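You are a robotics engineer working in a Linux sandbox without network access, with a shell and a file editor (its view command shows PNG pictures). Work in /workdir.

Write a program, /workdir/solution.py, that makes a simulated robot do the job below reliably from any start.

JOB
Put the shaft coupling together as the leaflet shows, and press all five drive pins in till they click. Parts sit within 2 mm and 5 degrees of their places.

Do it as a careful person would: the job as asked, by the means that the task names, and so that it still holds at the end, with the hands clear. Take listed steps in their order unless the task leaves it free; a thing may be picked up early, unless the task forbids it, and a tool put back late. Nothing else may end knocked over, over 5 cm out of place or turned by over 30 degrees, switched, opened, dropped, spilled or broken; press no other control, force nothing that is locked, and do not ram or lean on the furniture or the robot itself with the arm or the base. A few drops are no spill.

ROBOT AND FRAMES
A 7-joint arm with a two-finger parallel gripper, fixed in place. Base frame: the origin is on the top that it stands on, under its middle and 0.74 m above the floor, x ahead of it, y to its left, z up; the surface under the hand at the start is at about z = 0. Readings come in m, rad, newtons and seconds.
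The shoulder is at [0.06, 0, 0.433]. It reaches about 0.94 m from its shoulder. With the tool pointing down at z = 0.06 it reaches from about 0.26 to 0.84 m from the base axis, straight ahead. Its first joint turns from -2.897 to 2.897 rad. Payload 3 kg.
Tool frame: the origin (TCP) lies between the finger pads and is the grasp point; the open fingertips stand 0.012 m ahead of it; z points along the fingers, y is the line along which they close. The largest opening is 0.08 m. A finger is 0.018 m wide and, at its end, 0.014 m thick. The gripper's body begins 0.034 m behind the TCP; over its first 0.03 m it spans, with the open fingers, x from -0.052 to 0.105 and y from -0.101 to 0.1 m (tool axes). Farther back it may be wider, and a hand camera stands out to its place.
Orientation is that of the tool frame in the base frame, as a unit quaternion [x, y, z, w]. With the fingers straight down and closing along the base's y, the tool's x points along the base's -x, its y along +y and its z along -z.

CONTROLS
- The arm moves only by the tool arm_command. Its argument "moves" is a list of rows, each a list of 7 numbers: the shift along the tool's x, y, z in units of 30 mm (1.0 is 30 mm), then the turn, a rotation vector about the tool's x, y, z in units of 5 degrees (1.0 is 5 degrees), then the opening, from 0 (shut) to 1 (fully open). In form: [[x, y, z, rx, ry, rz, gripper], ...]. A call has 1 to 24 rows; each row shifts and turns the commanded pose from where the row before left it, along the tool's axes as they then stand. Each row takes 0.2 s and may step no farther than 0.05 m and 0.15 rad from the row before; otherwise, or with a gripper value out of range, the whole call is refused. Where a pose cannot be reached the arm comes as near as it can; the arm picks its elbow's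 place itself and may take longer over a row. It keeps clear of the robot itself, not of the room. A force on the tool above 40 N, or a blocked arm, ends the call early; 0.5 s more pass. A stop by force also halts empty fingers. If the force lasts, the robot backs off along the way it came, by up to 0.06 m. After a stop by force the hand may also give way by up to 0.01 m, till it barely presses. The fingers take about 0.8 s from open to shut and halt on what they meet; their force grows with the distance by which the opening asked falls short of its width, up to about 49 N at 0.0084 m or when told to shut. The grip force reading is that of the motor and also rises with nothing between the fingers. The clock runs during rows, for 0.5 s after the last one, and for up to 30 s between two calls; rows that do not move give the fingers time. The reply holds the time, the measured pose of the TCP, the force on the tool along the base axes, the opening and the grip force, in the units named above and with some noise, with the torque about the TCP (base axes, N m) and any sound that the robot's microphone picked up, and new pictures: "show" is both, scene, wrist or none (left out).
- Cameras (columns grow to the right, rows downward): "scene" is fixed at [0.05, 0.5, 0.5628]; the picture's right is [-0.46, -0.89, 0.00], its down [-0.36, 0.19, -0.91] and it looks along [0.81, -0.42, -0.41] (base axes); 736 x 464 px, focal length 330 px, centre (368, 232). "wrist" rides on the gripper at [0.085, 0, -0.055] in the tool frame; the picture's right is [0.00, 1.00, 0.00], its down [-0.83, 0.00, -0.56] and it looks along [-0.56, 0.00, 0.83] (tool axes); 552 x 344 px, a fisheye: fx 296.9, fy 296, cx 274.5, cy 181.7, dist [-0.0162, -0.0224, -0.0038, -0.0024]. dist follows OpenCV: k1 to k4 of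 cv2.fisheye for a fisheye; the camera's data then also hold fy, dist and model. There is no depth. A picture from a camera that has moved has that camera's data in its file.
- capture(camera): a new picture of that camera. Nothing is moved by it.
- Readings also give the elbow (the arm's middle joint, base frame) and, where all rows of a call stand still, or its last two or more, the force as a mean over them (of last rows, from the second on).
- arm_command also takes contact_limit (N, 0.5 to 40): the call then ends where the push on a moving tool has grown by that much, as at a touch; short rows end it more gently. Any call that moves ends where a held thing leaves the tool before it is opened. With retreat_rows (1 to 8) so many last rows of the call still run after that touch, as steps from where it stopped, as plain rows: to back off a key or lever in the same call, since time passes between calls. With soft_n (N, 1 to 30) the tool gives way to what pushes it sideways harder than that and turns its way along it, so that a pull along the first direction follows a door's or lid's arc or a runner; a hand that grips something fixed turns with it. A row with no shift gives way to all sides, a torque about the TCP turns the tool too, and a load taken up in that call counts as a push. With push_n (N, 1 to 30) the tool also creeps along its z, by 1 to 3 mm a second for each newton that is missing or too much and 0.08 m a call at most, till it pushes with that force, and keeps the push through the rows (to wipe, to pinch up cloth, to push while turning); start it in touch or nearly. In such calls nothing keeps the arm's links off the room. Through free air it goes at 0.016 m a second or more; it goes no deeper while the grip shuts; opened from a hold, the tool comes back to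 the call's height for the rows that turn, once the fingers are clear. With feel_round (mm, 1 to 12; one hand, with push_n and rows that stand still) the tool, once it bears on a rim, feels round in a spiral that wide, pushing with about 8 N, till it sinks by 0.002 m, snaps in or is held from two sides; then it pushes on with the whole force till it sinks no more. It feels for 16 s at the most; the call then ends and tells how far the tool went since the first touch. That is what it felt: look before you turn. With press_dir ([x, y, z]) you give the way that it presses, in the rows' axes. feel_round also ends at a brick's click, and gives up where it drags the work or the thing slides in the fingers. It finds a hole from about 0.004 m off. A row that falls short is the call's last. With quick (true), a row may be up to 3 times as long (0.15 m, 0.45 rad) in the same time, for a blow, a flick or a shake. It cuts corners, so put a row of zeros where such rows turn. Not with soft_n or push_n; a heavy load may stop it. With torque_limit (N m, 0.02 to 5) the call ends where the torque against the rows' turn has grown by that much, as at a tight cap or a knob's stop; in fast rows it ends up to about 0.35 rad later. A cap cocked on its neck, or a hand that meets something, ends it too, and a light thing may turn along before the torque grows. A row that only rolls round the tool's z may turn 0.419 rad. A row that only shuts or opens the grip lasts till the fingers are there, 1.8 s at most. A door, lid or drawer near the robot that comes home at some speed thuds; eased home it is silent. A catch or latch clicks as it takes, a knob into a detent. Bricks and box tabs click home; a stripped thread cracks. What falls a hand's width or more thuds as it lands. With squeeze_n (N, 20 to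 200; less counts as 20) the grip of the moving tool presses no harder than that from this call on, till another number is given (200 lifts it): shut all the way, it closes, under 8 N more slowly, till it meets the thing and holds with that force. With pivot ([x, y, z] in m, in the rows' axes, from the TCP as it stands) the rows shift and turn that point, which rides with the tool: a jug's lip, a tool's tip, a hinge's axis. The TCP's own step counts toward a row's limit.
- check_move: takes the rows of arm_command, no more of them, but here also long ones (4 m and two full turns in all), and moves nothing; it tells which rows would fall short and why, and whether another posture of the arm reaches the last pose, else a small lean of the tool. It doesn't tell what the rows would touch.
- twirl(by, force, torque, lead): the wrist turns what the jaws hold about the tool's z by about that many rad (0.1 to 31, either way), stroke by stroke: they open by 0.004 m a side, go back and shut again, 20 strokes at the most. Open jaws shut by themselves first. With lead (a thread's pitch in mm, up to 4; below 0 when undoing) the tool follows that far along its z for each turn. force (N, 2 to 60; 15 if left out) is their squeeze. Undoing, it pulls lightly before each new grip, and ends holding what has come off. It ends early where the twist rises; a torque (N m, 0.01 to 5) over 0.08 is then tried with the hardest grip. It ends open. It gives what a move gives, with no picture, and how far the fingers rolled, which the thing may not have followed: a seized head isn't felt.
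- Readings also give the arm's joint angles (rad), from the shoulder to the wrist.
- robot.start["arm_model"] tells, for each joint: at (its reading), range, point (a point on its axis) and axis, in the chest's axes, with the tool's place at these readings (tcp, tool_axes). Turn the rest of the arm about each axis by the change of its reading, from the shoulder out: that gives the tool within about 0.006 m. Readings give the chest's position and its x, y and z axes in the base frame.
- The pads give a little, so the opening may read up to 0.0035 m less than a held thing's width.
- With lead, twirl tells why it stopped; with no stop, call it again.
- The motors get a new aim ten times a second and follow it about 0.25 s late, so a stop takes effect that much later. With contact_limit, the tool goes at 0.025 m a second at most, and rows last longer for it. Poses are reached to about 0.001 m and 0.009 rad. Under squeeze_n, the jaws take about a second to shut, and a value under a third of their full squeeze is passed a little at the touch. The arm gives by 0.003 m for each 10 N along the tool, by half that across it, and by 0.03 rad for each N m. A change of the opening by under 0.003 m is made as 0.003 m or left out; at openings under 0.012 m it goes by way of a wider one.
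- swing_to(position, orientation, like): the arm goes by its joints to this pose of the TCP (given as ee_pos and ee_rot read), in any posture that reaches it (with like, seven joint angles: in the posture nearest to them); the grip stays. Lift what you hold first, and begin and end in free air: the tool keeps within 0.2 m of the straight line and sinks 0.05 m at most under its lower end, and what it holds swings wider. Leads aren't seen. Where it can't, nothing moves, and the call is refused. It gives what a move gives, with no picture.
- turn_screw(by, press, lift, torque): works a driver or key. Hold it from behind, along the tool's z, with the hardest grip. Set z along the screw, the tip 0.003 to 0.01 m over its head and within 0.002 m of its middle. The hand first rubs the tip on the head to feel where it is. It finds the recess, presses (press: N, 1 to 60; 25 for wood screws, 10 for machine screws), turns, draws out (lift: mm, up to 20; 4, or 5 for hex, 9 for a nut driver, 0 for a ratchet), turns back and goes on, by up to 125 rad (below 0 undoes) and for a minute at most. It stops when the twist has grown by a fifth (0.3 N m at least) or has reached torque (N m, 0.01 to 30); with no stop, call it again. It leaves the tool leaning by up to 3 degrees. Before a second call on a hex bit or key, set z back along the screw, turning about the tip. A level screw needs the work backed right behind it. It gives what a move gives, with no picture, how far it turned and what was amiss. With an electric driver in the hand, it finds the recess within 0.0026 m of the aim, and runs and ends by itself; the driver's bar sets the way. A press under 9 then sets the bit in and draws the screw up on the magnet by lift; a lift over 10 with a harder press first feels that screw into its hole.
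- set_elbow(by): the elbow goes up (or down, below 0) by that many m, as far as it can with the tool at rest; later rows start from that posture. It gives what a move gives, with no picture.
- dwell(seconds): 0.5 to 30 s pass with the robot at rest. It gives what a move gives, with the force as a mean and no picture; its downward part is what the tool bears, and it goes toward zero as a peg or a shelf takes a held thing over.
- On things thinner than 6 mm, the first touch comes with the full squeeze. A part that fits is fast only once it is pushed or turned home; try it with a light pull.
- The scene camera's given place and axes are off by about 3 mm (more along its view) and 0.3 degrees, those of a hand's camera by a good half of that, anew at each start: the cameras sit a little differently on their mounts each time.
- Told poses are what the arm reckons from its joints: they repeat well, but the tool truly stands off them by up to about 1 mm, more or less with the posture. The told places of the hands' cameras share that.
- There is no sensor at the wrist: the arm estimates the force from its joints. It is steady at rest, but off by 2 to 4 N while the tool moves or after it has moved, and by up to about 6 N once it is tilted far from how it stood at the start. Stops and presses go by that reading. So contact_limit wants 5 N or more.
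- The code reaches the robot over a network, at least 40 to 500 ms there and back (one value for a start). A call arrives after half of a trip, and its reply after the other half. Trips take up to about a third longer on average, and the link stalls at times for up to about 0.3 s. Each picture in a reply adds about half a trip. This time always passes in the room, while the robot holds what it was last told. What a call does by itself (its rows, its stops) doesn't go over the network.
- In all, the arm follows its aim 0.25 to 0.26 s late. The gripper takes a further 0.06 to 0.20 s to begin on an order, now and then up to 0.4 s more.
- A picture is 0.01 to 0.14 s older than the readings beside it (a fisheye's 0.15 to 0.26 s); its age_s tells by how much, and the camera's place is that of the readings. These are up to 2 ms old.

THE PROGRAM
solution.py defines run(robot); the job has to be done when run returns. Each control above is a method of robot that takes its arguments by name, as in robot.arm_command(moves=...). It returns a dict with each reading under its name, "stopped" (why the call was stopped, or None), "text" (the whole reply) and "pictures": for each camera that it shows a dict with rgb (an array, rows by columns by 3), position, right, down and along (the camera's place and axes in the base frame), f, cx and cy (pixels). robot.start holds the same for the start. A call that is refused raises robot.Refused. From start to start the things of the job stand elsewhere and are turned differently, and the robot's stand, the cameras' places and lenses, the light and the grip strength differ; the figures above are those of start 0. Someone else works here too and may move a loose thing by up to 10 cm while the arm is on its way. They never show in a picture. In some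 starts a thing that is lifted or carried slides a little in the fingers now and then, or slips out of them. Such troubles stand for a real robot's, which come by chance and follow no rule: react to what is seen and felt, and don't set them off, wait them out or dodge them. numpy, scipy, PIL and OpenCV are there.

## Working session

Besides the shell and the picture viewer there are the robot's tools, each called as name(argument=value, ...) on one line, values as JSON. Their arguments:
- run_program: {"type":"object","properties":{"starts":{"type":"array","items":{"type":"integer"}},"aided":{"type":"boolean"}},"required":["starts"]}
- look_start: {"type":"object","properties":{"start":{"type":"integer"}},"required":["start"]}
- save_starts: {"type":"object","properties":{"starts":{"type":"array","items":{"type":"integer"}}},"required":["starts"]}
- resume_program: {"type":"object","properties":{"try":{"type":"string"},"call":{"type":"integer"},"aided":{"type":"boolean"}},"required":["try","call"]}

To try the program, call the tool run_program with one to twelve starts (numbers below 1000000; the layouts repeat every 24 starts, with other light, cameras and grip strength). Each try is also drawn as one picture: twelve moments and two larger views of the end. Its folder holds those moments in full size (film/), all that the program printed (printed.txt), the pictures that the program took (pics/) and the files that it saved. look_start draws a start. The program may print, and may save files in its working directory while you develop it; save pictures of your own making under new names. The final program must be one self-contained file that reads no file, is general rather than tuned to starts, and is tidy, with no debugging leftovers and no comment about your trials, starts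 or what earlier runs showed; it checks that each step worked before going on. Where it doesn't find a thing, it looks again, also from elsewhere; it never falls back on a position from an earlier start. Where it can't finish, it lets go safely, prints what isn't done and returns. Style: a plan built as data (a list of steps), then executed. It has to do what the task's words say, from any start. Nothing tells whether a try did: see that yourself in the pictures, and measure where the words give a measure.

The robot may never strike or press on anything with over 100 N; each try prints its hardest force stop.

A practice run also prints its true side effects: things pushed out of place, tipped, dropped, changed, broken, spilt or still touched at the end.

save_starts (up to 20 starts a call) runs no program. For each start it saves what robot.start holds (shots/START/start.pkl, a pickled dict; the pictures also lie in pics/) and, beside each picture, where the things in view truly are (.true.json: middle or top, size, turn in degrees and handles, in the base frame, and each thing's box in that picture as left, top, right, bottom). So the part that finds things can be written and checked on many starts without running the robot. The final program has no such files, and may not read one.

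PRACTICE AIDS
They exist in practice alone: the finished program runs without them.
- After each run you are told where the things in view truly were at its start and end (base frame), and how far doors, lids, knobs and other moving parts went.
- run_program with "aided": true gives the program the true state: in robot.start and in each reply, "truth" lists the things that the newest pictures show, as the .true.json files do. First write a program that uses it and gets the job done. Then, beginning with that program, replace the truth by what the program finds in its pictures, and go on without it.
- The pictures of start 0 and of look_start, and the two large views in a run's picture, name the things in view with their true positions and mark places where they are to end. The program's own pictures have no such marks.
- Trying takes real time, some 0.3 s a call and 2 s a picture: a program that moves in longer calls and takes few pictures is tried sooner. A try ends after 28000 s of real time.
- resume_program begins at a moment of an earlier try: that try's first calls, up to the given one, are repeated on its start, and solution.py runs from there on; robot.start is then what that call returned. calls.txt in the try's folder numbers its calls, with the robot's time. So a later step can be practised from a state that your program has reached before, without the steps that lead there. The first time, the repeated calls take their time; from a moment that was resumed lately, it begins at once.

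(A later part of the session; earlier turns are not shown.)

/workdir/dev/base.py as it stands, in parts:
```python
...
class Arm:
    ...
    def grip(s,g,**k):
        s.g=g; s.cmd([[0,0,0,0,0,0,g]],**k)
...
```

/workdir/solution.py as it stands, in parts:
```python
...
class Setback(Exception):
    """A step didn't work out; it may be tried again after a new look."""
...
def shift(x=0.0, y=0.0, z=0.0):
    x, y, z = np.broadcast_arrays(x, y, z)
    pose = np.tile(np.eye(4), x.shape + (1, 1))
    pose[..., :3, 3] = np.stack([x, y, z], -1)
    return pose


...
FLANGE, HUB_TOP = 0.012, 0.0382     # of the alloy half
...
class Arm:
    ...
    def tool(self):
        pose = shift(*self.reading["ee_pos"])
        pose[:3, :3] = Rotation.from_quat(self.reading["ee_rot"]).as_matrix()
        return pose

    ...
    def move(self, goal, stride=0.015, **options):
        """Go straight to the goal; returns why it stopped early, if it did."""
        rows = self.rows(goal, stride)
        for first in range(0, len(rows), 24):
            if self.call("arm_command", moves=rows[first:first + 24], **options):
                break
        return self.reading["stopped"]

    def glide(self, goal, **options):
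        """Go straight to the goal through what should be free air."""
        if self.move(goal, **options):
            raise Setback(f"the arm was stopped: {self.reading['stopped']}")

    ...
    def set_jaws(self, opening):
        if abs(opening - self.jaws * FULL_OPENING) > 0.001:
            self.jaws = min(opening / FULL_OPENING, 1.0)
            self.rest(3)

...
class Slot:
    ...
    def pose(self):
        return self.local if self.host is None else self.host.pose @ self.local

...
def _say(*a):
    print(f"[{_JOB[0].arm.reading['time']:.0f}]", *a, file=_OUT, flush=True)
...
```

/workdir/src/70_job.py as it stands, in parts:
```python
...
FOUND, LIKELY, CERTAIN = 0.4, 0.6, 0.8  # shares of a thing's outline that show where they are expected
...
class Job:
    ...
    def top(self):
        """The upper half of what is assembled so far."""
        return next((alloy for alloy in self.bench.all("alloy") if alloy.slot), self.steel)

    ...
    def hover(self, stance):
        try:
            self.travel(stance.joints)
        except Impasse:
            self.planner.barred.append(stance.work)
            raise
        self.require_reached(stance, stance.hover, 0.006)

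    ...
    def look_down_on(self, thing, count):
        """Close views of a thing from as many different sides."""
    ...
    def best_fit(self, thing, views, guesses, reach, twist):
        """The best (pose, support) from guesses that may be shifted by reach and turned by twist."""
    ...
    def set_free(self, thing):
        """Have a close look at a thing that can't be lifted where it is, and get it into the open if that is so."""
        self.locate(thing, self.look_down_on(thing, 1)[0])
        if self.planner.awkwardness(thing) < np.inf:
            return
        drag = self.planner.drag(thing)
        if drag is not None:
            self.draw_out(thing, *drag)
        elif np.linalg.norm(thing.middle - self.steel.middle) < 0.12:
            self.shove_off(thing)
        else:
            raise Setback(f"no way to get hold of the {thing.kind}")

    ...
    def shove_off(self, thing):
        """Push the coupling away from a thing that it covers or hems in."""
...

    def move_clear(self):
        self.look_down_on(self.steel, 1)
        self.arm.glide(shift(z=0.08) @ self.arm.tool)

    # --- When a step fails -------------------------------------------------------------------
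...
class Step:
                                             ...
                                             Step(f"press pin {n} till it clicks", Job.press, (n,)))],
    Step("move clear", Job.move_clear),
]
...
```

```bash
cd /workdir && cat src/40_find.py; sed -n 270,300p src/70_job.py
```

```text
# ---------------------------------------------------------------------------------------------
# Finding things: colour patterns, tried wherever their colour shows in pictures from high up
# ---------------------------------------------------------------------------------------------

@dataclass
class Pattern:
    kind: str
    colour: str             # class of the points inside
    inside: np.ndarray      # in the frame of the thing's spot
    border: str             # class that the points outside have ("+...") or lack ("-...")
    outside: np.ndarray
    yaws: np.ndarray
    spacing: float          # between the places tried
    needs: float            # least score
    rest: np.ndarray = field(default_factory=lambda: np.eye(4))   # the thing's pose on its spot
    tries: int = 5          # how many of the best places are refined

    @property
    def height(self):
        return self.inside[:, 2].mean()

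    def raised(self, level):
        return replace(self, inside=self.inside + level * UP, outside=self.outside + level * UP,
                       rest=shift(z=level) @ self.rest)


def side_view(kind):
    """Points inside and around a lying part."""
    shape, inside, outside = SHAPES[kind], [], []
    for radius, z0, z1, _ in shape.drums:
        heights = np.linspace(z0 + 0.002, z1 - 0.002, max(int((z1 - z0) / 0.004), 1))
        inside.append(lattice([0], np.array([-1, 0, 1]) * (radius - 0.0028), heights))
        outside.append(lattice([0], np.array([-1, 1]) * (radius + 0.0035), heights))
    outside.append(lattice([0], [-0.004, 0, 0.004], [-0.005, shape.length + 0.005]))
    return [apply(laid_down(kind), np.vstack(points)) for points in (inside, outside)]


def round_pattern(kind, colour, inside, outside, needs, spacing=0.004):
    border = "-grey" if colour in ("pale", "dull") else "-" + colour
    return Pattern(kind, colour, np.vstack(inside), border, outside, np.zeros(1), spacing, needs)


def lying_pattern(kind, colour, needs):
    inside, outside = side_view(kind)
    return Pattern(kind, colour, inside, "-" + colour, outside, np.arange(0, 360, 15) * DEG, 0.004, needs,
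                   laid_down(kind))


def leaflet_pattern():
    def on_sheet(ys, heights):
        return np.array([[z * LEAFLET_RUN / LEAFLET_HEIGHT, y, z] for y in ys for z in heights])
    across, edge = np.linspace(-0.2, 0.2, 13), LEAFLET_HALF_WIDTH
    inside = [on_sheet(across, [0.004, 0.01]), on_sheet([-edge + 0.005, edge - 0.005], np.linspace(0.01, 0.12, 8))]
    outside = [lattice([-0.004, -0.012], across, [0]), on_sheet([-edge - 0.006, edge + 0.006], np.linspace(0, 0.06, 8))]
    return Pattern("leaflet", "pale", np.vstack(inside), "+wood", np.vstack(outside), None, 0.012, 0.5)


PATTERNS = {
    "leaflet": leaflet_pattern(),
    "steel": round_pattern("steel", "dull", [ring(0.053, STEEL_TOP, 20), ring(0.025, STEEL_TOP, 10)],
                           ring(0.063, 0.040, 20), 0.5, 0.007),
    "alloy": round_pattern("alloy", "pale", [ring(0.052, FLANGE, 20), ring(0.030, FLANGE, 10)],
                           ring(0.061, 0.008, 20), 0.5, 0.007),
    "block": Pattern("block", "bore", np.vstack([ring(0.003, BLOCK_TOP, 4, centre=c) for c in BLOCK_HOLES]), "+wood",
                     np.vstack([ring(0.012, BLOCK_TOP, 6, centre=c) for c in BLOCK_HOLES]),
                     np.arange(0, 180, 3) * DEG, 0.004, 0.55, tries=30),
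    "plug": round_pattern("plug", "brass", [ring(0.017, 0.021, 12), ring(0.007, 0.036, 6)], ring(0.028, 0.02, 12), 0.6),
    "bush": round_pattern("bush", "orange", [ring(0.0085, 0.018, 12)], ring(0.018, 0.011, 12), 0.5, 0.003),
    "pin": lying_pattern("pin", "black", 0.5),
    "upended pin": Pattern("pin", "black", np.vstack([ring(0.003, z, 4) for z in np.linspace(0.004, 0.036, 5)]),
                           "-black", ring(0.016, 0.020, 12), np.zeros(1), 0.003, 0.5, UPENDED_PIN),
    "lying plug": lying_pattern("plug", "brass", 0.6),
    "lying bush": lying_pattern("bush", "orange", 0.5),
}
PIN_IN_BORE = shift(-0.010, 0, -0.016) @ turn(1, 47 * DEG)  # leaning on the rim, in the frame of the bore's mouth
SUNKEN_PIN = Pattern("pin", "black", apply(PIN_IN_BORE, lattice([0], [-0.004, 0, 0.004], [0.026, 0.031, 0.035, 0.039])),
                     "-black", apply(PIN_IN_BORE, lattice([0], [-0.013, 0.013], [0.034, 0.037, 0.040])), None, 0.0, 0.6)
FALLEN_HALF = Pattern("alloy", "pale", np.vstack([ring(0.052, FLANGE, 24), ring(0.0185, HUB_TOP, 8)]), "-pale",
                      np.vstack([ring(0.061, 0.008, 24), ring(0.008, HUB_TOP, 8)]), np.zeros(1), 0.012, 0.5)
FALLEN_RESTS = np.array([   # of the alloy half: on the bench, the block or the coupling, or leaning on them
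    spot(0, 0, yaw * DEG, height) @ turn(1, tilt * DEG)
    for height, tilt in [(0.0, 0), (0.026, 0), (0.06, 0), (0.013, 13), (0.026, 27), (0.055, 27), (0.04, 45)]
    for yaw in range(0, 360 if tilt else 1, 45)])


def shows_top(thing, view):
    """Whether an upright part's colour shows where its top face would be."""
    face = apply(thing.pose, ring(0.8 * thing.shape.drums[-1][0], thing.shape.length, 16))
    colour = "dull" if thing.kind == "pin" else PATTERNS[thing.kind].colour     # a pin's head is shiny
    return sample(view.classes[colour], view.project(face)).mean() > 0.6


class Search:
    """Finds things in a set of views; what has been found is blanked out for the later searches."""

    def __init__(self, views):
        self.views, self.masks = views, [view.clear.copy() for view in views]
        self.blank(STAND.skin(), 4)
        self.blank(np.vstack([ring(0.12, z, 12, centre=(0.05, 0.0)) for z in (0.1, 0.25)]), 4)

    def blank(self, points, margin=1):
        for view, mask in zip(self.views, self.masks):
            view.cover(mask, points, margin)

    def scores(self, pattern, poses):
        """How well the pattern fits in each of the poses, near and steep views counting most."""
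        if len(poses) > 4000:
            return np.concatenate([self.scores(pattern, half) for half in np.array_split(poses, 2)])
        points = apply(poses, np.vstack([pattern.inside, pattern.outside]))
        count = len(pattern.inside)
        match, weight = np.zeros(points.shape[:2]), np.zeros(points.shape[:2])
        for view, mask in zip(self.views, self.masks):
            steep = view.eye[2] / np.hypot(view.eye[2], np.linalg.norm(poses[:, :2, 3] - view.eye[:2], axis=1))
            near = steep > 0.55
            if near.any():
                pixels = view.project(points[near])
                seen = sample(mask, pixels) * steep[near, None] ** 6
                border = sample(view.classes[pattern.border[1:]], pixels[:, count:])
                match[near] += seen * np.hstack([sample(view.classes[pattern.colour], pixels[:, :count]),
                                                 border if pattern.border[0] == "+" else 1 - border])
                weight[near] += seen
        known = np.minimum(weight / 0.03, 1)
        agree = known * match / np.maximum(weight, 1e-9)
        inside, outside = [(agree[:, part].sum(1) + unseen * (1 - known[:, part]).sum(1)) / known[:, part].shape[1]
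                           for part, unseen in ((slice(0, count), 0.3), (slice(count, None), 0.6))]
        return inside + outside - 1

    def seeds(self, pattern):
        """Places (x, y, yaw) worth trying."""
        found = []
        for view, mask in zip(self.views, self.masks):
            likely = (view.classes[pattern.colour] > 0.5) & (mask > 0)
            if pattern.yaws is None:
                likely &= cv2.dilate(view.classes["wood"], np.ones((5, 5))) > 0.5
            pixels = view.pixels[likely]
            places = view.on_plane(pixels, 0.0 if pattern.yaws is None else pattern.height)
            yaws = np.zeros(len(pixels))
            if pattern.yaws is None:    # an edge towards the wood: it faces the way that the wood lies
                wood = cv2.GaussianBlur(view.classes["wood"], (0, 0), 5)
                slope = np.stack(np.gradient(wood)[::-1], -1)[likely]
                slope /= np.linalg.norm(slope, axis=1, keepdims=True) + 1e-9
                yaws = heading(view.on_plane(pixels + slope[:, ::-1] * [1, -1], 0.0) - places) + np.pi / 2
                yaws += np.pi * (np.cos(yaws - heading(view.on_plane(pixels - slope, 0.0) - places)) < 0)
            near = np.linalg.norm(places[:, :2] - view.eye[:2], axis=1) < 1.3 * view.eye[2]
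            found.append(np.column_stack([places[:, :2], yaws])[near])
        found = np.vstack(found)
        if pattern.kind in ("steel", "alloy", "bush", "plug") and len(found):    # their middles are hollow
            radius = np.linalg.norm(pattern.inside[:, :2], axis=1).min()
            found = np.vstack([found[::3] + offset for offset in ring(radius, 0, 4)] + [found])
        found = found[np.unique(np.round(found[:, :2] / pattern.spacing), axis=0, return_index=True)[1]]
        if pattern.yaws is None:
            return found
        return (found[:, None] + lattice([0], [0], pattern.yaws)).reshape(-1, 3)

    def climb(self, pattern, place):
        size = np.linalg.norm(pattern.inside[:, :2], axis=1).max()
        turning = pattern.yaws is None or len(pattern.yaws) > 1
        steps = lattice([0, -1, 1], [0, -1, 1], [0, -1 / size, 1 / size] if turning else [0])
        for stride in pattern.spacing * np.array([1, 1, 0.5, 0.5, 0.5, 0.25, 0.25, 0.12, 0.12]):
            scores = self.scores(pattern, spot(*(place + steps * stride).T))
            place = place + steps[scores.argmax()] * stride
        return scores.max(), place

    def find(self, pattern, most, allowed=lambda places: np.ones(len(places), bool)):
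        """The poses of up to so many finds, the best first."""
        if most <= 0:
            return []
        seeds = self.seeds(pattern)
        seeds = seeds[allowed(seeds[:, :2])]
        finds = []
        while len(seeds) and len(finds) < most:
            scores = self.scores(pattern, spot(*seeds.T))
            order = np.argsort(-scores)[:(scores > pattern.needs - 0.35).sum()][:4000]
            if not len(order):
                break
            seeds = seeds[order]
            score, place = max((self.climb(pattern, seed) for seed in seeds[:pattern.tries]), key=lambda pair: pair[0])
            if score < pattern.needs:
                break
            pose = spot(*place) @ pattern.rest
            skin = LEAFLET_SKIN if pattern.kind == "leaflet" else SHAPES[pattern.kind].skin()
            self.blank(apply(pose, skin), 3 if pattern.kind == "bush" else 1)   # a bush's fringe could pass for another
            finds.append(pose)
            seeds = seeds[np.linalg.norm(seeds[:, :2] - place[:2], axis=1) > 0.011]
        return finds

    def seen_as_wood(self, points):
        """For each point: whether a view sees wood behind it, and whether any view sees it at all."""
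        wood, seen = np.zeros(points.shape[:-1], bool), np.zeros(points.shape[:-1], bool)
        for view, mask in zip(self.views, self.masks):
            pixels = view.project(points)
            steep = np.linalg.norm(points[..., :2] - view.eye[:2], axis=-1) < 1.7 * (view.eye[2] - points[..., 2])
            here = steep & (sample(mask, pixels) > 0.99)
            wood |= here & (sample(view.classes["wood"], pixels) > 0.5)
            seen |= here
        return wood, seen


def find_fallen_half(search, allowed):
    """Like Search.find, for the alloy half when it may lie on other things or lean on them."""
    def climb(pose):
        x, y, z, roll, pitch = np.array(list(product([0, -1, 1], repeat=5))).T
        for stride in np.array([8, 8, 6, 4, 4, 3, 2, 2, 1, 1]) * 0.001:
            poses = (pose @ shift(stride * x, stride * y, stride * z)
                     @ turn(0, 18 * stride * roll) @ turn(1, 18 * stride * pitch))
            sunk = np.maximum(-apply(poses, SHAPES["alloy"].skin())[..., 2].min(1), 0)
            scores = search.scores(FALLEN_HALF, poses) - 10 * sunk
            pose = poses[scores.argmax()]
        return scores.max(), pose

    places = search.seeds(FALLEN_HALF)
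    places = places[allowed(places[:, :2])]
    if not len(places):
        return []
    guesses = (spot(*places.T)[:, None] @ FALLEN_RESTS).reshape(-1, 4, 4)
    likeliest = guesses[np.argsort(-search.scores(FALLEN_HALF, guesses))[:8]]
    score, pose = max(map(climb, likeliest), key=lambda find: find[0])
    return [pose] if score > FALLEN_HALF.needs else []


def find_under_flange(kind, views, steel, known):
    """The pose of a part beside the steel half's hub, whose colour shows past the known things; None if none does."""
    search, shape = Search(views), SHAPES[kind]
    for thing in known:
        for part in [Shape(drums=[drum]) for drum in thing.shape.drums] or [thing.shape]:
            search.blank(apply(thing.pose, part.skin(40)), 2)
    evidence = [mask * (3 * view.classes[PATTERNS[kind].colour] - 2) for view, mask in zip(views, search.masks)]
    body = np.vstack([ring(0.75 * radius, z, 6) for radius, z0, z1, _ in shape.drums
                      for z in np.linspace(z0 + 0.002, z1 - 0.002, int((z1 - z0) / 0.01) + 1)])

    def best(places, rest):
        points = apply(spot(*places.T) @ rest, body)
        scores = sum(sample(image, view.project(points)).mean(1) for view, image in zip(views, evidence))
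        scores[distance_to(steel.shape, apply(inverse(steel.pose), points)).min(1) < 0] = -np.inf
        return scores.max(), places[scores.argmax()]

    places = np.vstack([ring(radius, 0, 72, centre=steel.pose[:2, 3]) for radius in np.arange(0.037, 0.068, 0.004)])
    finds = []
    for rest, yaws in [(laid_down(kind), 24)] + [(np.eye(4), 1)] * (kind == "bush"):
        for yaw in np.arange(yaws) * 15 * DEG:
            score, place = best(places + yaw * UP, rest)
            for stride in (0.002, 0.001, 0.001):
                score, place = best(place + stride * lattice([0, -1, 1], [0, -1, 1], [0, -50, 50]), rest)
            finds.append((score, spot(*place) @ rest))
    score, pose = max(finds, key=lambda find: find[0])
    return pose if score > 0.1 else None


CELL, MAP_REACH = 0.005, 1.15
FLOOR_GRID = lattice(*[np.arange(-MAP_REACH, MAP_REACH, CELL)] * 2, [0]).reshape(round(2 * MAP_REACH / CELL), -1, 3)


def map_lookup(grid, places):
    index = np.clip(np.round((places + MAP_REACH) / CELL).astype(int), 0, len(grid) - 1)
    return grid[index[..., 0], index[..., 1]]


def bench_map(search):
    """For each cell of the map, how far it lies inside the bench's edge."""
    wood = cv2.morphologyEx(search.seen_as_wood(FLOOR_GRID)[0].astype(np.uint8), cv2.MORPH_OPEN, np.ones((9, 9)))
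    contours = cv2.findContours(wood, cv2.RETR_EXTERNAL, cv2.CHAIN_APPROX_SIMPLE)[0]
    if not contours:
        raise Setback("no bench top in sight")
    bench = np.zeros_like(wood)
    cv2.fillConvexPoly(bench, cv2.convexHull(max(contours, key=cv2.contourArea)), 1)
    return cv2.distanceTransform(bench, cv2.DIST_L2, 5) * CELL


def clutter(search, inland):
    """Whatever else stands on the bench, as posts (x, y, height): each ends where wood shows behind it."""
    wood, seen = search.seen_as_wood(FLOOR_GRID)
    covered = cv2.morphologyEx((seen & ~wood & (inland > 0.015)).astype(np.uint8), cv2.MORPH_OPEN, np.ones((2, 2)))
    cells = FLOOR_GRID[covered > 0]
    if not len(cells):
        return np.zeros((0, 3))
    levels = np.arange(0.015, 0.26, 0.015)
    free = search.seen_as_wood(cells[:, None] + lattice([0], [0], levels))[0]
    cells[:, 2] = np.where(free.any(1), levels[free.argmax(1)], levels[-1])
    cells = cells[np.argsort(-cells[:, 2])]
    return cells[np.unique(np.round(cells[:, :2] / 0.02), axis=0, return_index=True)[1]]
        if support < FOUND:
            self.mount_error[:] = 0
            raise Setback("the pictures of the steel half don't agree")
        self.turn_to_keyway(steel, views)
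        self.read_map()

    def spot_anew(self, thing, view):
        """Where a thing's colours show on the bench near its last known place; else that place."""
        search = Search([view])
        for other in self.bench.but(thing):
            search.blank(apply(other.pose, other.shape.skin()))
        name = "lying " + thing.kind if thing.lying and thing.kind != "pin" else thing.kind
        finds = search.find(PATTERNS[name], 2, lambda at: np.linalg.norm(at - thing.middle[:2], axis=1) < 0.12)
        pose = min(finds, key=lambda pose: gap(pose, thing.pose)[0], default=thing.pose)
        return pose if thing.lying else spot(*pose[:2, 3], thing.yaw)

    def fit_loose(self, thing, view):
        """The pose of a loose thing, which may have been moved or rest in another way than was thought."""
        spotted = thing if thing.floor else replace(thing, pose=self.spot_anew(thing, view))
        guesses = [spotted.pose, thing.pose]
        if thing.lying:     # a half hidden part may have been found end for end
            guesses.append(nudge(spotted.pose, np.append(np.zeros(3), np.pi * UP), spotted.middle))
        pose, support = self.best_fit(thing, [view], guesses, 0.006, 8 * DEG)
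        if support < CERTAIN:
            other = self.best_fit(thing, [view], guesses + spotted.rests(), 0.012, 10 * DEG)
            if other[1] > max(support + 0.1, LIKELY):
                pose, support = other
        if support < (LIKELY if thing.floor else FOUND):
            raise Setback(f"the {thing.kind} isn't where it was")
        if thing.kind == "bush" and pose[:3, 2] @ (thing.pose[:3, 2] + 5 * UP) < 0:
            return pose @ shift(z=thing.shape.length) @ turn(0, np.pi)     # its ends are alike
```

```bash
cd /workdir && cat dev/debug.py; echo ------; cat dev/cold155.py; echo ------; cat dev/faults2.py; echo -----; cat dev/summ.py; ls runs | tail -30
```

```text
# ===== development tracing (not part of the final program) =====
import pickle as _pk, time as _time, traceback as _tb
np.set_printoptions(precision=2, suppress=True, linewidth=200)
_T0 = _time.time(); _LOG = []; _JOB = []; _NV = [0]
_KIND = {'steel': 'steel', 'alloy': 'alloy', 'centr': 'plug', 'buffe': 'bush', 'drive': 'pin', 'pin b': 'block'}
_OUT = open('trace.txt', 'w'); _ALL = open('all.txt', 'w')
def _say(*a):
    print(f"[{_JOB[0].arm.reading['time']:.0f}]", *a, file=_OUT, flush=True)
def _tilt(T): return np.degrees(np.arcsin(np.clip(T[2, 0], -1, 1)))
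_fit0 = fit; _QUIET = [False]
def fit(thing, views, others, doubt, axes=np.eye(3), search=None, mount_error=None):
    pose, sup = _fit0(thing, views, others, doubt, axes, search, mount_error)
    t = Thing(thing.kind, pose); tr = ''
    c = [x for x in getattr(views[-1], 'truth', None) or [] if _KIND.get(x['name'][:5]) == thing.kind]
    if c:
        x = min(c, key=lambda x: np.linalg.norm(t.middle - x['centre'])); tr = f"TRUE-ERR {(t.middle - x['centre']) * 1000}"
        if thing.kind in ('steel', 'alloy'): tr += f" yaw {wrap(t.yaw - x['yaw'] * DEG) / DEG:.1f}"
    import sys; who = sys._getframe(1).f_code.co_name
    if who == 'refined': who = 'fit_level'; _QUIET[0] = search[0] == 0.012 and thing.kind in ('bush', 'plug', 'pin')
    else: _QUIET[0] = False
    if _QUIET[0]: return pose, sup
    rv = Rotation.from_matrix(pose[:3, :3] @ thing.pose[:3, :3].T).as_rotvec() @ axes / DEG
    _say(f"  {who} {thing.kind} v{views[-1].number} sup {sup:.2f} d {(t.middle - thing.middle) @ axes * 1000} r {rv}", tr, '' if mount_error is None else f'mount {mount_error[:3] * 1000} {mount_error[3:] / DEG}')
    _LOG.append(('fit', who, thing.kind, thing.pose.copy(), [v.number for v in views], [(o.kind, o.pose.copy(), o is thing.host) for o in others], list(doubt), axes, search, pose.copy(), sup))
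    return pose, sup
_pic0 = Arm.picture
def _picture(self):
    p = _pic0(self); _NV[0] += 1; p['number'] = _NV[0]; p['truth'] = self.reading.get('truth')
    q = dict(p); q['rgb'] = cv2.imencode('.png', p['rgb'])[1]
    _LOG.append(('pic', _NV[0], q, self.tool, self.opening, _JOB[0].wood, _JOB[0].mount_error.copy())); return p
Arm.picture = _picture
_view0 = View.__init__
def _view(self, picture, *a):
    _view0(self, picture, *a); self.number = picture['number']; self.truth = picture['truth']
View.__init__ = _view
_call0 = Arm.call
def _call(self, control, **k):
    try: r = _call0(self, control, **k)
    except Refusal as e: _say('    REFUSED', str(e)[:80], self.joints, np.array(k.get('like', []))); raise
    rd = self.reading
    print(f"[{rd['time']:.1f}]", control, len(k.get('moves', [])), {a: b for a, b in k.items() if a not in ('moves', 'position', 'orientation', 'like')}, 'at', np.array(rd['ee_pos']) * 1000, 'F', rd['ft_force'], 'T', rd['ft_torque'], 'o', rd['opening'], 'q', self.joints, (r or '')[:60], file=_ALL, flush=True)
    odd = [l for l in rd['text'].split('\n') if 'heard' in l or 'reach' in l or 'short' in l]
    if r or odd: _say('   ', control, 'STOP' if r else '', (r or '').replace('the force on the tool changed by as much as was asked','TOUCH').split('; the commanded')[0], odd, 'F', rd['ft_force'], 'at', np.array(rd['ee_pos']) * 1000)
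    if control == 'swing_to' and np.abs(self.joints - k['like']).max() > 0.15: _say('    swing posture', np.array(k['like']), '->', self.joints)
    return r
Arm.call = _call
def _wrap(cls, name, before=None, after=None):
    f = getattr(cls, name)
    def g(self, *a, **k):
        if before: before(self, *a, **k)
        t0 = _time.process_time()
        try: r = f(self, *a, **k)
        except Setback as e:
            if not getattr(e, 'told', 0): _say('!! SETBACK in', name, e); e.told = 1
            raise
        if after: after(self, r, _time.process_time() - t0, *a, **k)
        return r
    setattr(cls, name, g)
_init0 = Job.__init__
def _init(self, robot): _init0(self, robot); _JOB[:] = [self]; _LOG.append(('start', {k: v for k, v in robot.start.items() if k != 'pictures'}))
Job.__init__ = _init
def _mapped(s, r, dt, *a):
    _say(f'map {dt:.0f}s', ' '.join(f'{t.kind}{"L" * int(t.lying)}({t.middle[0]:.3f},{t.middle[1]:.3f})' for t in s.bench.things if not t.slot), 'posts', len(s.bench.posts), 'leaflet', s.bench.leaflet is not None)
    _LOG.append(('map', [(t.kind, t.pose.copy()) for t in s.bench.things], s.bench.leaflet, s.bench.posts, s.bench.inland.astype(np.float16)))
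_wrap(Job, 'read_map', after=_mapped)
_wrap(Planner, 'next_transfer', after=lambda s, t, dt, *a: t and _say(f'PLAN w{t.grip.width * 1000:.0f} {t.thing.kind} at {t.thing.middle * 1000} -> {t.slot.host.kind + str(t.slot.hole) if t.slot.host else "bench"} cost {t.cost:.1f} ({t.pick.cost:.1f},{t.place.cost:.1f}) tilts {_tilt(t.pick.work):.0f},{_tilt(t.place.work):.0f} q {t.pick.joints} {t.place.joints} {dt:.1f}s'))
_wrap(Planner, 'way', after=lambda s, w, dt, *a: len(w) > 1 and _say('   vias', len(w) - 1, f'{dt:.1f}s'))
_wrap(Job, 'insert', after=lambda s, r, dt, work, way_in, *o: _say('  insert', r, f'way {way_in * 1000:.1f} off', (s.arm.tool - work)[:3, 3] * 1000, 'F', s.arm.reading['ft_force']))
_wrap(Job, 'pick', after=lambda s, r, dt, t: _say('  pick', r, s.arm.opening))
_wrap(Job, 'push_down', after=lambda s, r, dt, *a: _say('  push', r))
for _n in ('seat', 'press', 'survey', 'study_steel', 'recover', 'move_clear'): _wrap(Job, _n)
_wrap(Job, 'take_stock', after=lambda s, r, dt, kind, v: _say('  stock', kind, [t.slot.hole for t in r]))
_wrap(Job, 'search_on_top_of', after=lambda s, r, dt, st, kind: [_say('  ON TOP', t.kind, t.middle) for t in s.bench.all(kind) if not t.slot and t.middle[2] > .026])
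_wrap(Job, 'best_fit', after=lambda s, r, dt, t, v, g, *a: len(g) > 3 and _say(f'  ANY REST {t.kind} v{v[0].number} sup {r[1]:.2f}', Thing(t.kind, r[0]).middle * 1000, r[0][:3, 2]))
_wrap(Planner, 'drag', after=lambda s, r, dt, t: r and _say(f'DRAG {t.kind} at {t.middle * 1000} cost {r[0].cost:.1f} tilt {_tilt(r[1]):.0f} opening {r[2]:.3f}'))
_wrap(Job, 'draw_out', after=lambda s, r, dt, t, *a: _say('  drawn to', t.middle * 1000))
_wrap(Planner, 'shove', after=lambda s, r, dt, st, t: _say(f'SHOVE off {t.kind} at {t.middle * 1000} cost {r[0].cost:.1f} tilt {_tilt(r[1]):.0f} step {r[2][:3, 3] * 1000} {dt:.0f}s'))
_wrap(Job, 'look_under', after=lambda s, r, dt: _say('  low views', [v.number for v in r]))
_wrap(Job, 'uncover', after=lambda s, r, dt, k: _say('  uncover', r, s.steel.pose[:3, 3] * 1000))
_RESUME = None
_carry0 = carry_out
def carry_out(job, step):
    n = PLAN.index(step); b = job.bench
    if _RESUME and n < _RESUME[1]: return True
    if _RESUME and n == _RESUME[1]:
        d = [e[2] for e in _pk.load(open(_RESUME[0], 'rb')) if e[:2] == ('state', n)][0]
        b.things = [Thing(k, p, None, dn) for k, p, dn, _ in d['things']]
        for t, (_, _, _, sl) in zip(b.things, d['things']): t.slot = sl and Slot(sl[0], b.things[sl[1]], *sl[2:])
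        b.leaflet, b.posts, b.inland = d['leaflet'], d['posts'], d['inland'].astype(float); job.steel = b.all('steel')[0]
        job.wood, job.mount_error, job.surveys, job.arm.jaws = d['wood'], d['mount'], d['surveys'], d['jaws']; job.pressed = [b.things[i] for i in d['pressed']]
    if job.steel and job.held is None:
        ix = {id(t): i for i, t in enumerate(b.things)}
        _LOG.append(('state', n, dict(things=[(t.kind, t.pose.copy(), t.done, t.slot and (t.slot.local, ix[id(t.host)], t.slot.hole, t.slot.depth, t.slot.lift)) for t in b.things], leaflet=b.leaflet, posts=b.posts,
            inland=b.inland.astype(np.float16), wood=job.wood, mount=job.mount_error.copy(), surveys=job.surveys, jaws=job.arm.jaws, pressed=[ix[id(t)] for t in job.pressed], time=job.arm.reading['time'], joints=job.arm.joints)))
    _say('STEP', n, step.words)
    if _RESUME and n >= _RESUME[2]: raise SystemExit
    return _carry0(job, step)
_run0 = run
def run(robot):
    if _RESUME: robot.start = {**[e[1] for e in _pk.load(open(_RESUME[0], 'rb')) if e[0] == 'start'][0], **robot.start}
    try: _run0(robot)
    except SystemExit: pass
    except Exception: _say(_tb.format_exc()); print(_tb.format_exc()[-600:])
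    finally:
        _say('END cpu', round(_time.process_time()), 'real', round(_time.time() - _T0)); _pk.dump(_LOG, open('log.pkl', 'wb'))
------

# ===== dev only: take up try 053_start155 with its last pin beside the leaflet =====
def run(robot):
    st = _pk.load(open('/workdir/shots/155/start.pkl', 'rb'))
    robot.start = {**{k: v for k, v in st.items() if k != 'pictures'}, **robot.start}
    try:
        job = Job(robot); b = job.bench; job.steel = Thing('steel', spot(.179, .431, 89 * DEG)); b.things = [job.steel]
        for kind in ('bush', 'plug', 'alloy', 'pin'):
            for sl in job.open_slots(kind):
                if kind != 'pin' or np.linalg.norm(sl.pose[:2, 3] - [.180, .471]) > .02:
                    b.things.append(Thing(kind, shift(z=-.0215 * (kind == 'pin')) @ sl.pose, sl, True))
        job.pressed = b.all('pin'); _say('pressed', len(job.pressed))
        job.arm.move(shift(z=0.1) @ job.arm.tool); job.recover()
        for step in PLAN[-3:]:
            if not carry_out(job, step): print('gave up'); break
    except Exception: _say(_tb.format_exc()); print(_tb.format_exc()[-600:])
    finally:
        _say('END cpu', round(_time.process_time())); _pk.dump(_LOG, open('log.pkl', 'wb'))
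------

# ===== dev only: let go at a random point of the carry, to practise the recovery =====
_RNG = []; _place0 = Job.place
def _place(self, stance, slot, spin):
    if not _RNG: _RNG.append(np.random.default_rng(int(abs(self.steel.pose[0, 3]) * 1e6)))
    rng = _RNG[0]; kind = self.held.kind
    if slot.host is None or rng.random() > {'bush': .2, 'plug': .4, 'alloy': .3, 'pin': .4}[kind]: return _place0(self, stance, slot, spin)
    way = [self.arm.joints] + self.planner.way(stance.joints, load_spheres(self.held, self.grip), self.held)
    u = rng.uniform(0.15, 1.0) * (len(way) - 1); i = int(u)
    for q in way[1:i + 1] + [way[i] + (u - i) * (way[i + 1] - way[i])]: self.swing_along(self.arm.joints, q, 1.1)
    _say('FAULT', kind, self.arm.tool[:3, 3], 'from coupling', round(float(np.linalg.norm((self.arm.tool - self.steel.pose)[:2, 3])), 3))
    self.arm.set_jaws(self.grip.opening + 0.01); self.arm.set_jaws(0.0)
    raise Setback('dropped on purpose')
Job.place = _place
-----
"""python dev/summ.py 010 [starts] : one line per try + oddities"""
import sys,glob,re
for d in sorted(glob.glob(f'/workdir/runs/{sys.argv[1]}_*')):
    if sys.argv[2:] and d.split('start')[-1] not in sys.argv[2:]: continue
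    L=open(d+'/trace.txt').read().split('\n'); seq=''; odd=[]; grips=[]
    for l in L:
        l=re.sub(' +',' ',l)
        if 'PLAN' in l: k=l.split()[3]; seq+=' '+{'bush':'b','plug':'g','alloy':'a','pin':'p'}[k]+('>B'+l.split()[2][1:] if '-> bench' in l else '')
        elif 'TOUCH' in l: seq+='.'
        elif 'pick False' in l: seq+='?'
        elif 'insert False' in l: seq+='X'
        elif l.split()[1:2]==['STEP']: pass
        elif 'REFUSED' in l: seq+='R'
        elif ' push ' in l: seq+='!' if 'True' in l else '~'
        elif 'SETBACK' in l: seq+=' ##'; odd.append(l[:100])
        elif 'snap' in l and 'STOP' not in l: pass
        elif any(w in l for w in('STOP','heard','reach','short','posture','Error','Traceback')): odd.append(l[:150])
        elif 'measure_grip' in l:
            grips.append(l)
            if len(grips)%2==0:
                a,b=[float(x.split('sup ')[1][:4]) for x in grips[-2:]]
                if a<.65 or b>a+.25: odd.append(grips[-2][:120]+' || '+grips[-1].split('sup')[1][:90])
        elif 'sup ' in l and float(l.split('sup ')[1][:4])<.55 and 'block' not in l: odd.append(l[:130])
    print(d.split('/')[-1],seq,L[-2])
    for o in odd[:int(__import__('os').environ.get('N',14))]: print('    ',o)
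049_start142
049_start143
051_start138
052_start138
053_start144
053_start145
053_start146
053_start147
053_start148
053_start149
053_start150
053_start151
053_start152
053_start153
053_start154
053_start155
055_start155
056_start200
056_start201
056_start202
056_start203
056_start204
056_start205
056_start206
056_start207
056_start208
056_start209
056_start210
056_start211
057_start211
```

```bash
cd /workdir && python - <<'EOF'
import re
p='src/70_job.py'; s=open(p).read()
s=s.replace("""        elif np.linalg.norm(thing.middle - self.steel.middle) < 0.12:
            self.shove_off(thing)""","""        elif not thing.floor and np.linalg.norm(thing.middle - self.steel.middle) < 0.12:
            self.shove_off(thing)""")
s=s.replace('''    def move_clear(self):
        self.look_down_on(self.steel, 1)
        self.arm.glide(shift(z=0.08) @ self.arm.tool)
''','''    def look_over(self):
        """See that every pin's head shows where it is when pressed home; the hub may hide it from one side."""
        views = self.look_down_on(self.steel, 2)
        for pin in self.pressed:
            if max(self.best_fit(pin, [view], [pin.pose], 0.002, 0.0)[1] for view in views) < CERTAIN:
                raise Setback("a pin doesn't show in its hole")

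    def move_clear(self):
        self.arm.glide(shift(z=0.08) @ self.arm.tool)
''')
s=s.replace('''    Step("move clear", Job.move_clear),''','''    Step("look the coupling over", Job.look_over),
    Step("move clear", Job.move_clear),''')
open(p,'w').write(s)
EOF
cat > dev/bore_hook.py <<'EOF'

# ===== dev only: drop some pins into the alloy half's bore, to practise the recovery =====
_N = [0]; _place0 = Job.place
def _place(self, stance, slot, spin):
    if slot.host is None or self.held.kind != 'pin': return _place0(self, stance, slot, spin)
    _N[0] += 1
    if _N[0] not in (2, 5): return _place0(self, stance, slot, spin)
    self.hover(stance)
    a = _N[0] * 2.0 + self.steel.pose[0, 3] * 100
    tip = self.top.pose[:3, 3] + [0.006 * np.cos(a), 0.006 * np.sin(a), HUB_TOP - 0.004]
    goal = shift(*(tip - (slot.pose)[:3, 3])) @ slot.pose @ spin @ self.grip.pose
    self.arm.glide(shift(z=0.02) @ goal); self.arm.glide(goal, stride=0.005)
    _say('FAULT bore', self.arm.tool[:3, 3])
    self.arm.set_jaws(0.07); self.arm.move(shift(z=0.04) @ self.arm.tool); self.arm.set_jaws(0.0)
    raise Setback('dropped on purpose')
Job.place = _place
EOF
./build.sh dev && cat dev/bore_hook.py >> solution.py && python -m py_compile solution.py && rm -rf __pycache__ && awk 'length>120' src/*.py; diff <(cat dev/src_053/*.py) <(cat src/*.py)
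```

```text
549a550,552
> PIN_IN_BORE = shift(-0.010, 0, -0.016) @ turn(1, 47 * DEG)  # leaning on the rim, in the frame of the bore's mouth
> SUNKEN_PIN = Pattern("pin", "black", apply(PIN_IN_BORE, lattice([0], [-0.004, 0, 0.004], [0.026, 0.031, 0.035, 0.039])),
>                      "-black", apply(PIN_IN_BORE, lattice([0], [-0.013, 0.013], [0.034, 0.037, 0.040])), None, 0.0, 0.6)
906c909
<             self.jaws = opening / FULL_OPENING
---
>             self.jaws = min(opening / FULL_OPENING, 1.0)
1058a1062
> DRAG_TILTS = np.array([47, 40, 30, 15, -27, -20]) * DEG
1260c1264,1265
<         lift, extra = thing.slot.depth + thing.slot.lift if thing.slot else FREE_LIFT, 0.0
---
>         sunk = max(thing.floor - apply(thing.pose, thing.shape.skin())[:, 2].min(), 0.0)    # if it leans into a hole
>         lift, extra = thing.slot.depth + thing.slot.lift if thing.slot else FREE_LIFT + sunk, 0.0
1275,1278c1280,1283
<     def drag(self, thing):
<         """How to drag a thing out of a corner or into reach: (stance in the open, pose to grip at, opening)."""
<         skin, rated = apply(thing.pose, thing.shape.skin()), []
<         body, heights = skin, [SKIM] + [HANDLING[thing.kind].finger_z] * (not thing.lying and not thing.on_its_head)
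---
>     def drags(self, thing, centre):
>         """Ways to grip a thing around a point and drag it, as (stance in the open, pose to grip at, opening)."""
>         drums = thing.shape.drums
>         heights = [SKIM] + [HANDLING[thing.kind].finger_z] * (not thing.lying and not thing.on_its_head)
1280,1281c1285,1289
<             body, heights = apply(thing.pose, Shape(thing.shape.drums[1:]).skin()), heights[1:]
<         tilt, short, height = lattice(np.array([45, 37, 30, 15]) * DEG, [0.0, 0.005, 0.009, 0.012], heights).T
---
>             drums, heights = drums[1:], heights[1:]
>         body = apply(thing.pose, np.vstack([ring(r, z, 16) for r, z0, z1, _ in drums for z in np.linspace(z0, z1, 7)]))
>         tilt, short, height = lattice(DRAG_TILTS, [0.0, 0.005, 0.009, 0.012], heights).T
>         holds = shift(-short, 0, height + finger_drop(tilt)) @ turn(2, np.pi * (tilt < 0)) @ pointing(tilt)
>         skin, options = apply(thing.pose, thing.shape.skin()), []
1283,1286c1291,1294
<             frame = spot(*thing.middle[:2], yaw, thing.floor)
<             opening = min(2 * np.abs(apply(inverse(frame), body)[:, 1]).max() + 0.008, FULL_OPENING)
<             back = short + np.linspace(0, length, 5)[:, None]
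<             way = frame @ shift(-back, 0, height + finger_drop(tilt)) @ pointing(tilt)
---
>             frame = spot(*centre[:2], yaw, thing.floor)
>             ahead, aside, _ = apply(inverse(frame), body).T
>             opening = min(2 * np.abs(aside[ahead < 0.018]).max() + 0.008, FULL_OPENING)
>             way = frame @ shift(np.linspace(0, -length, 5))[:, None] @ holds
1291c1299
<                          + self.postures(way[0], way[-1])[1])
---
>                          + 0.5 * (tilt < 0) + self.postures(way[0], way[-1])[1])
1293,1296c1301,1310
<                 rated += [(stance, way[0, stance.index], opening) for stance in stances[:1]]
<         if not rated:
<             raise Setback(f"no way to get hold of the {thing.kind}")
<         return min(rated, key=lambda option: option[0].cost)
---
>                 options += [(stance, way[0, stance.index], opening) for stance in stances[:1]]
>         return options
> 
>     def drag(self, thing):
>         """The best way to drag a thing out of a corner or into reach: by its middle, else by an end; or None."""
>         reach = (thing.shape.length / 2 - 0.011) * thing.pose[:3, 2]
>         options = self.drags(thing, thing.middle)
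>         if thing.lying and not options:
>             options = self.drags(thing, thing.middle - reach) + self.drags(thing, thing.middle + reach)
>         return min(options, key=lambda option: option[0].cost, default=None)
1299c1313
<         """How to push the coupling by its rim off a thing under its flange: (stance, last pose, displacement)."""
---
>         """How to push the coupling by its rim away from a thing: (stance, last pose, displacement)."""
1612a1627,1633
>     def search_bore(self, views):
>         """Look for a pin that has fallen into the alloy half's bore."""
>         mouths = self.top.pose @ shift(z=HUB_TOP) @ SPINS
>         scores = Search(views).scores(SUNKEN_PIN, mouths)
>         if scores.max() > SUNKEN_PIN.needs:
>             self.bench.things.append(Thing("pin", mouths[scores.argmax()] @ PIN_IN_BORE, floor=mouths[0, 2, 3]))
> 
1786,1787c1807,1808
<     def draw_out(self, thing):
<         """Have a close look at a thing that can't be lifted where it is, and drag it into the open if that is so."""
---
>     def set_free(self, thing):
>         """Have a close look at a thing that can't be lifted where it is, and get it into the open if that is so."""
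1791c1812,1820
<         stance, hold, opening = self.planner.drag(thing)
---
>         drag = self.planner.drag(thing)
>         if drag is not None:
>             self.draw_out(thing, *drag)
>         elif not thing.floor and np.linalg.norm(thing.middle - self.steel.middle) < 0.12:
>             self.shove_off(thing)
>         else:
>             raise Setback(f"no way to get hold of the {thing.kind}")
> 
>     def draw_out(self, thing, stance, hold, opening):
1808a1838,1851
>     def shove_off(self, thing):
>         """Push the coupling away from a thing that it covers or hems in."""
>         stance, end, step = self.planner.shove(self.steel, thing)
>         self.arm.set_jaws(SHOVE_OPENING)
>         self.hover(stance)
>         self.lower(stance.work, (stance.lift, 0.0))
>         stuck = self.arm.move(end, stride=0.003, contact_limit=SHOVE_N)
>         self.bench.relocate(self.steel, step @ self.steel.pose)
>         self.arm.glide(shift(*-0.3 * step[:3, 3]) @ self.arm.tool, stride=0.004)
>         self.withdraw(stance.lift)
>         if stuck:
>             raise Setback("the coupling doesn't slide")
>         self.bench.relocate(self.top, self.fit_half(self.top, self.look_down_on(self.steel, 1)))
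> 
1822,1832c1865
<         stance, end, step = self.planner.shove(self.steel, self.bench.things[-1])
<         self.arm.set_jaws(SHOVE_OPENING)
<         self.hover(stance)
<         self.lower(stance.work, (stance.lift, 0.0))
<         stuck = self.arm.move(end, stride=0.003, contact_limit=SHOVE_N)
<         self.bench.relocate(self.steel, step @ self.steel.pose)
<         self.arm.glide(shift(*-0.3 * step[:3, 3]) @ self.arm.tool, stride=0.004)
<         self.withdraw(stance.lift)
<         if stuck:
<             raise Setback("the coupling doesn't slide")
<         self.bench.relocate(self.top, self.fit_half(self.top, self.look_down_on(self.steel, 1)))
---
>         self.shove_off(self.bench.things[-1])
1989c2022
<                 self.draw_out(waiting[0])
---
>                 self.set_free(waiting[0])
2025a2059,2065
>     def look_over(self):
>         """See that every pin's head shows where it is when pressed home; the hub may hide it from one side."""
>         views = self.look_down_on(self.steel, 2)
>         for pin in self.pressed:
>             if max(self.best_fit(pin, [view], [pin.pose], 0.002, 0.0)[1] for view in views) < CERTAIN:
>                 raise Setback("a pin doesn't show in its hole")
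> 
2027d2066
<         self.look_down_on(self.steel, 1)
2081a2121,2122
>         if due == "pin" and self.missing(due):
>             self.search_bore(views)
2103a2145
>     Step("look the coupling over", Job.look_over),
```

run_program(starts=[200,201,211])

```text
start 200: the program ran to its end; ended at 1155 s after 664 calls; force stops 0; side effects: none; picture: runs/058_start200/film.png
truly, at the start (base frame, m): steel coupling half middle [0.201, 0.47, 0.023], turned -35.0 degrees; centring plug middle [0.343, 0.221, 0.02], turned 69.0 degrees; alloy coupling half middle [0.219, 0.12, 0.019], turned 148.0 degrees; buffer bush middle [0.458, 0.66, 0.01], turned -29.0 degrees; buffer bush middle [0.436, 0.565, 0.01], turned 42.0 degrees; buffer bush middle [0.307, 0.641, 0.01], turned -96.0 degrees; buffer bush middle [0.342, 0.398, 0.01], turned -71.0 degrees; buffer bush middle [0.488, 0.566, 0.01], turned -110.0 degrees; drive pin middle [0.21, 0.356, 0.008], turned -75.0 degrees; drive pin middle [0.379, 0.581, 0.008], turned 159.0 degrees; drive pin middle [0.427, 0.462, 0.008], turned 28.0 degrees; drive pin middle [0.499, 0.262, 0.008], turned 72.0 degrees; drive pin middle [0.384, 0.024, 0.008], turned -43.0 degrees
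truly, at the end (base frame, m): steel coupling half middle [0.201, 0.47, 0.023], turned -35.0 degrees; centring plug middle [0.201, 0.47, 0.048], turned 105.0 degrees; alloy coupling half middle [0.201, 0.47, 0.069], turned -35.0 degrees; drive pin middle [0.233, 0.447, 0.052], turned 28.0 degrees; drive pin middle [0.189, 0.432, 0.052], turned -1.0 degrees; drive pin middle [0.161, 0.469, 0.052], turned -152.0 degrees; drive pin middle [0.232, 0.494, 0.052], turned 34.0 degrees; drive pin middle [0.187, 0.508, 0.052], turned -136.0 degrees; pin block middle [0.43, 0.21, 0.013], turned -90.0 degrees
set pin 1 into its hole: the arm was stopped: the held thing left the tool; the commanded pose is now the measured one
set pin 1 into its hole: dropped on purpose
set pin 2 into its hole: dropped on purpose
set pin 3 into its hole: the arm was stopped: the held thing left the tool; the commanded pose is now the measured one
The coupling is assembled and all five pins are pressed home.

start 201: the program ran to its end; ended at 1085 s after 635 calls; force stops 0; side effects: none; picture: runs/058_start201/film.png
truly, at the start (base frame, m): steel coupling half middle [0.474, 0.268, 0.023], turned 86.0 degrees; centring plug middle [0.605, 0.179, 0.02], turned -47.0 degrees; alloy coupling half middle [0.868, 0.127, 0.019], turned -114.0 degrees; buffer bush middle [0.411, 0.377, 0.01], turned -46.0 degrees; buffer bush middle [0.209, 0.212, 0.01], turned 22.0 degrees; buffer bush middle [0.305, -0.018, 0.01], turned 77.0 degrees; buffer bush middle [0.213, 0.335, 0.01], turned -97.0 degrees; buffer bush middle [0.277, 0.133, 0.01], turned -153.0 degrees; drive pin middle [0.488, 0.131, 0.008], turned -140.0 degrees; drive pin middle [0.723, 0.188, 0.008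], turned -38.0 degrees; drive pin middle [0.627, 0.384, 0.008], turned 84.0 degrees; drive pin middle [0.621, 0.305, 0.008], turned -70.0 degrees; drive pin middle [0.747, 0.267, 0.008], turned 47.0 degrees; shaft coupling leaflet middle [0.469, 0.517, 0.133], turned -1.0 degrees; paint marker middle [0.052, 0.539, 0.007], turned -25.0 degrees
truly, at the end (base frame, m): steel coupling half middle [0.474, 0.268, 0.023], turned 87.0 degrees; alloy coupling half middle [0.474, 0.267, 0.069], turned 87.0 degrees; drive pin middle [0.601, 0.065, 0.008], turned 58.0 degrees; drive pin middle [0.476, 0.307, 0.052], turned 68.0 degrees; drive pin middle [0.627, 0.384, 0.008], turned 84.0 degrees; drive pin middle [0.621, 0.305, 0.008], turned -70.0 degrees; drive pin middle [0.747, 0.267, 0.008], turned 47.0 degrees; pin block middle [0.762, 0.345, 0.013], turned 4.0 degrees
put bush 3 into a pocket: the arm was stopped: the held thing left the tool; the commanded pose is now the measured one
set pin 2 into its hole: the arm was stopped: stopped in row 3: the held thing left the tool; the commanded pose is now the measured one
set pin 2 into its hole: dropped on purpose
set pin 2 into its hole: the pin doesn't show between the fingers
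set pin 2 into its hole: the arm was stopped: the held thing left the tool; the commanded pose is now the measured one
set pin 2 into its hole: the arm was stopped: the held thing left the tool; the commanded pose is now the measured one
set pin 2 into its hole: dropped on purpose
set pin 2 into its hole: the pin isn't where it was
set pin 2 into its hole: the pin doesn't show between the fingers
set pin 2 into its hole: the arm was stopped: the held thing left the tool; the commanded pose is now the measured one
Not done: set pin 2 into its hole; press pin 2 till it clicks; set pin 3 into its hole; press pin 3 till it clicks; set pin 4 into its hole; press pin 4 till it clicks; set pin 5 into its hole; press pin 5 till it clicks; look the coupling over; move clear

start 211: the program ran to its end; ended at 1454 s after 809 calls; force stops 0; side effects: none; picture: runs/058_start211/film.png
truly, at the start (base frame, m): steel coupling half middle [0.725, 0.28, 0.023], turned 47.0 degrees; centring plug middle [0.406, 0.105, 0.02], turned -139.0 degrees; alloy coupling half middle [0.291, -0.133, 0.019], turned -25.0 degrees; buffer bush middle [0.602, 0.258, 0.01], turned 95.0 degrees; buffer bush middle [0.626, 0.456, 0.01], turned -9.0 degrees; buffer bush middle [0.669, 0.186, 0.01], turned 172.0 degrees; buffer bush middle [0.582, 0.048, 0.01], turned 98.0 degrees; buffer bush middle [0.846, 0.249, 0.01], turned 16.0 degrees; drive pin middle [0.814, 0.147, 0.008], turned 136.0 degrees; drive pin middle [0.619, -0.011, 0.008], turned -98.0 degrees; drive pin middle [0.552, -0.133, 0.008], turned -152.0 degrees; drive pin middle [0.631, 0.114, 0.008], turned 4.0 degrees; drive pin middle [0.465, 0.012, 0.008], turned 123.0 degrees; pin block middle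 [0.488, -0.12, 0.013], turned -135.0 degrees; shaft coupling leaflet middle [0.802, -0.079, 0.133], turned -134.0 degrees
truly, at the end (base frame, m): steel coupling half middle [0.717, 0.322, 0.023], turned 46.0 degrees; centring plug middle [0.717, 0.322, 0.048], turned -82.0 degrees; alloy coupling half middle [0.718, 0.322, 0.069], turned 46.0 degrees; drive pin middle [0.699, 0.357, 0.052], turned 9.0 degrees; drive pin middle [0.753, 0.304, 0.052], turned -72.0 degrees; drive pin middle [0.678, 0.315, 0.052], turned 178.0 degrees; drive pin middle [0.745, 0.35, 0.052], turned -145.0 degrees; drive pin middle [0.712, 0.282, 0.052], turned -168.0 degrees; shaft coupling leaflet middle [0.802, -0.079, 0.133], turned -134.0 degrees
put bush 5 into a pocket: the arm was stopped: the held thing left the tool; the commanded pose is now the measured one
put bush 5 into a pocket: the bush doesn't show in its place
set pin 2 into its hole: the arm was stopped: the held thing left the tool; the commanded pose is now the measured one
set pin 2 into its hole: dropped on purpose
set pin 3 into its hole: dropped on purpose
set pin 5 into its hole: the arm was stopped: stopped in row 4: the force on the tool changed by as much as was asked; the commanded pose now lies on the row's line, as far along as the tool got
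The coupling is assembled and all five pins are pressed home.
```

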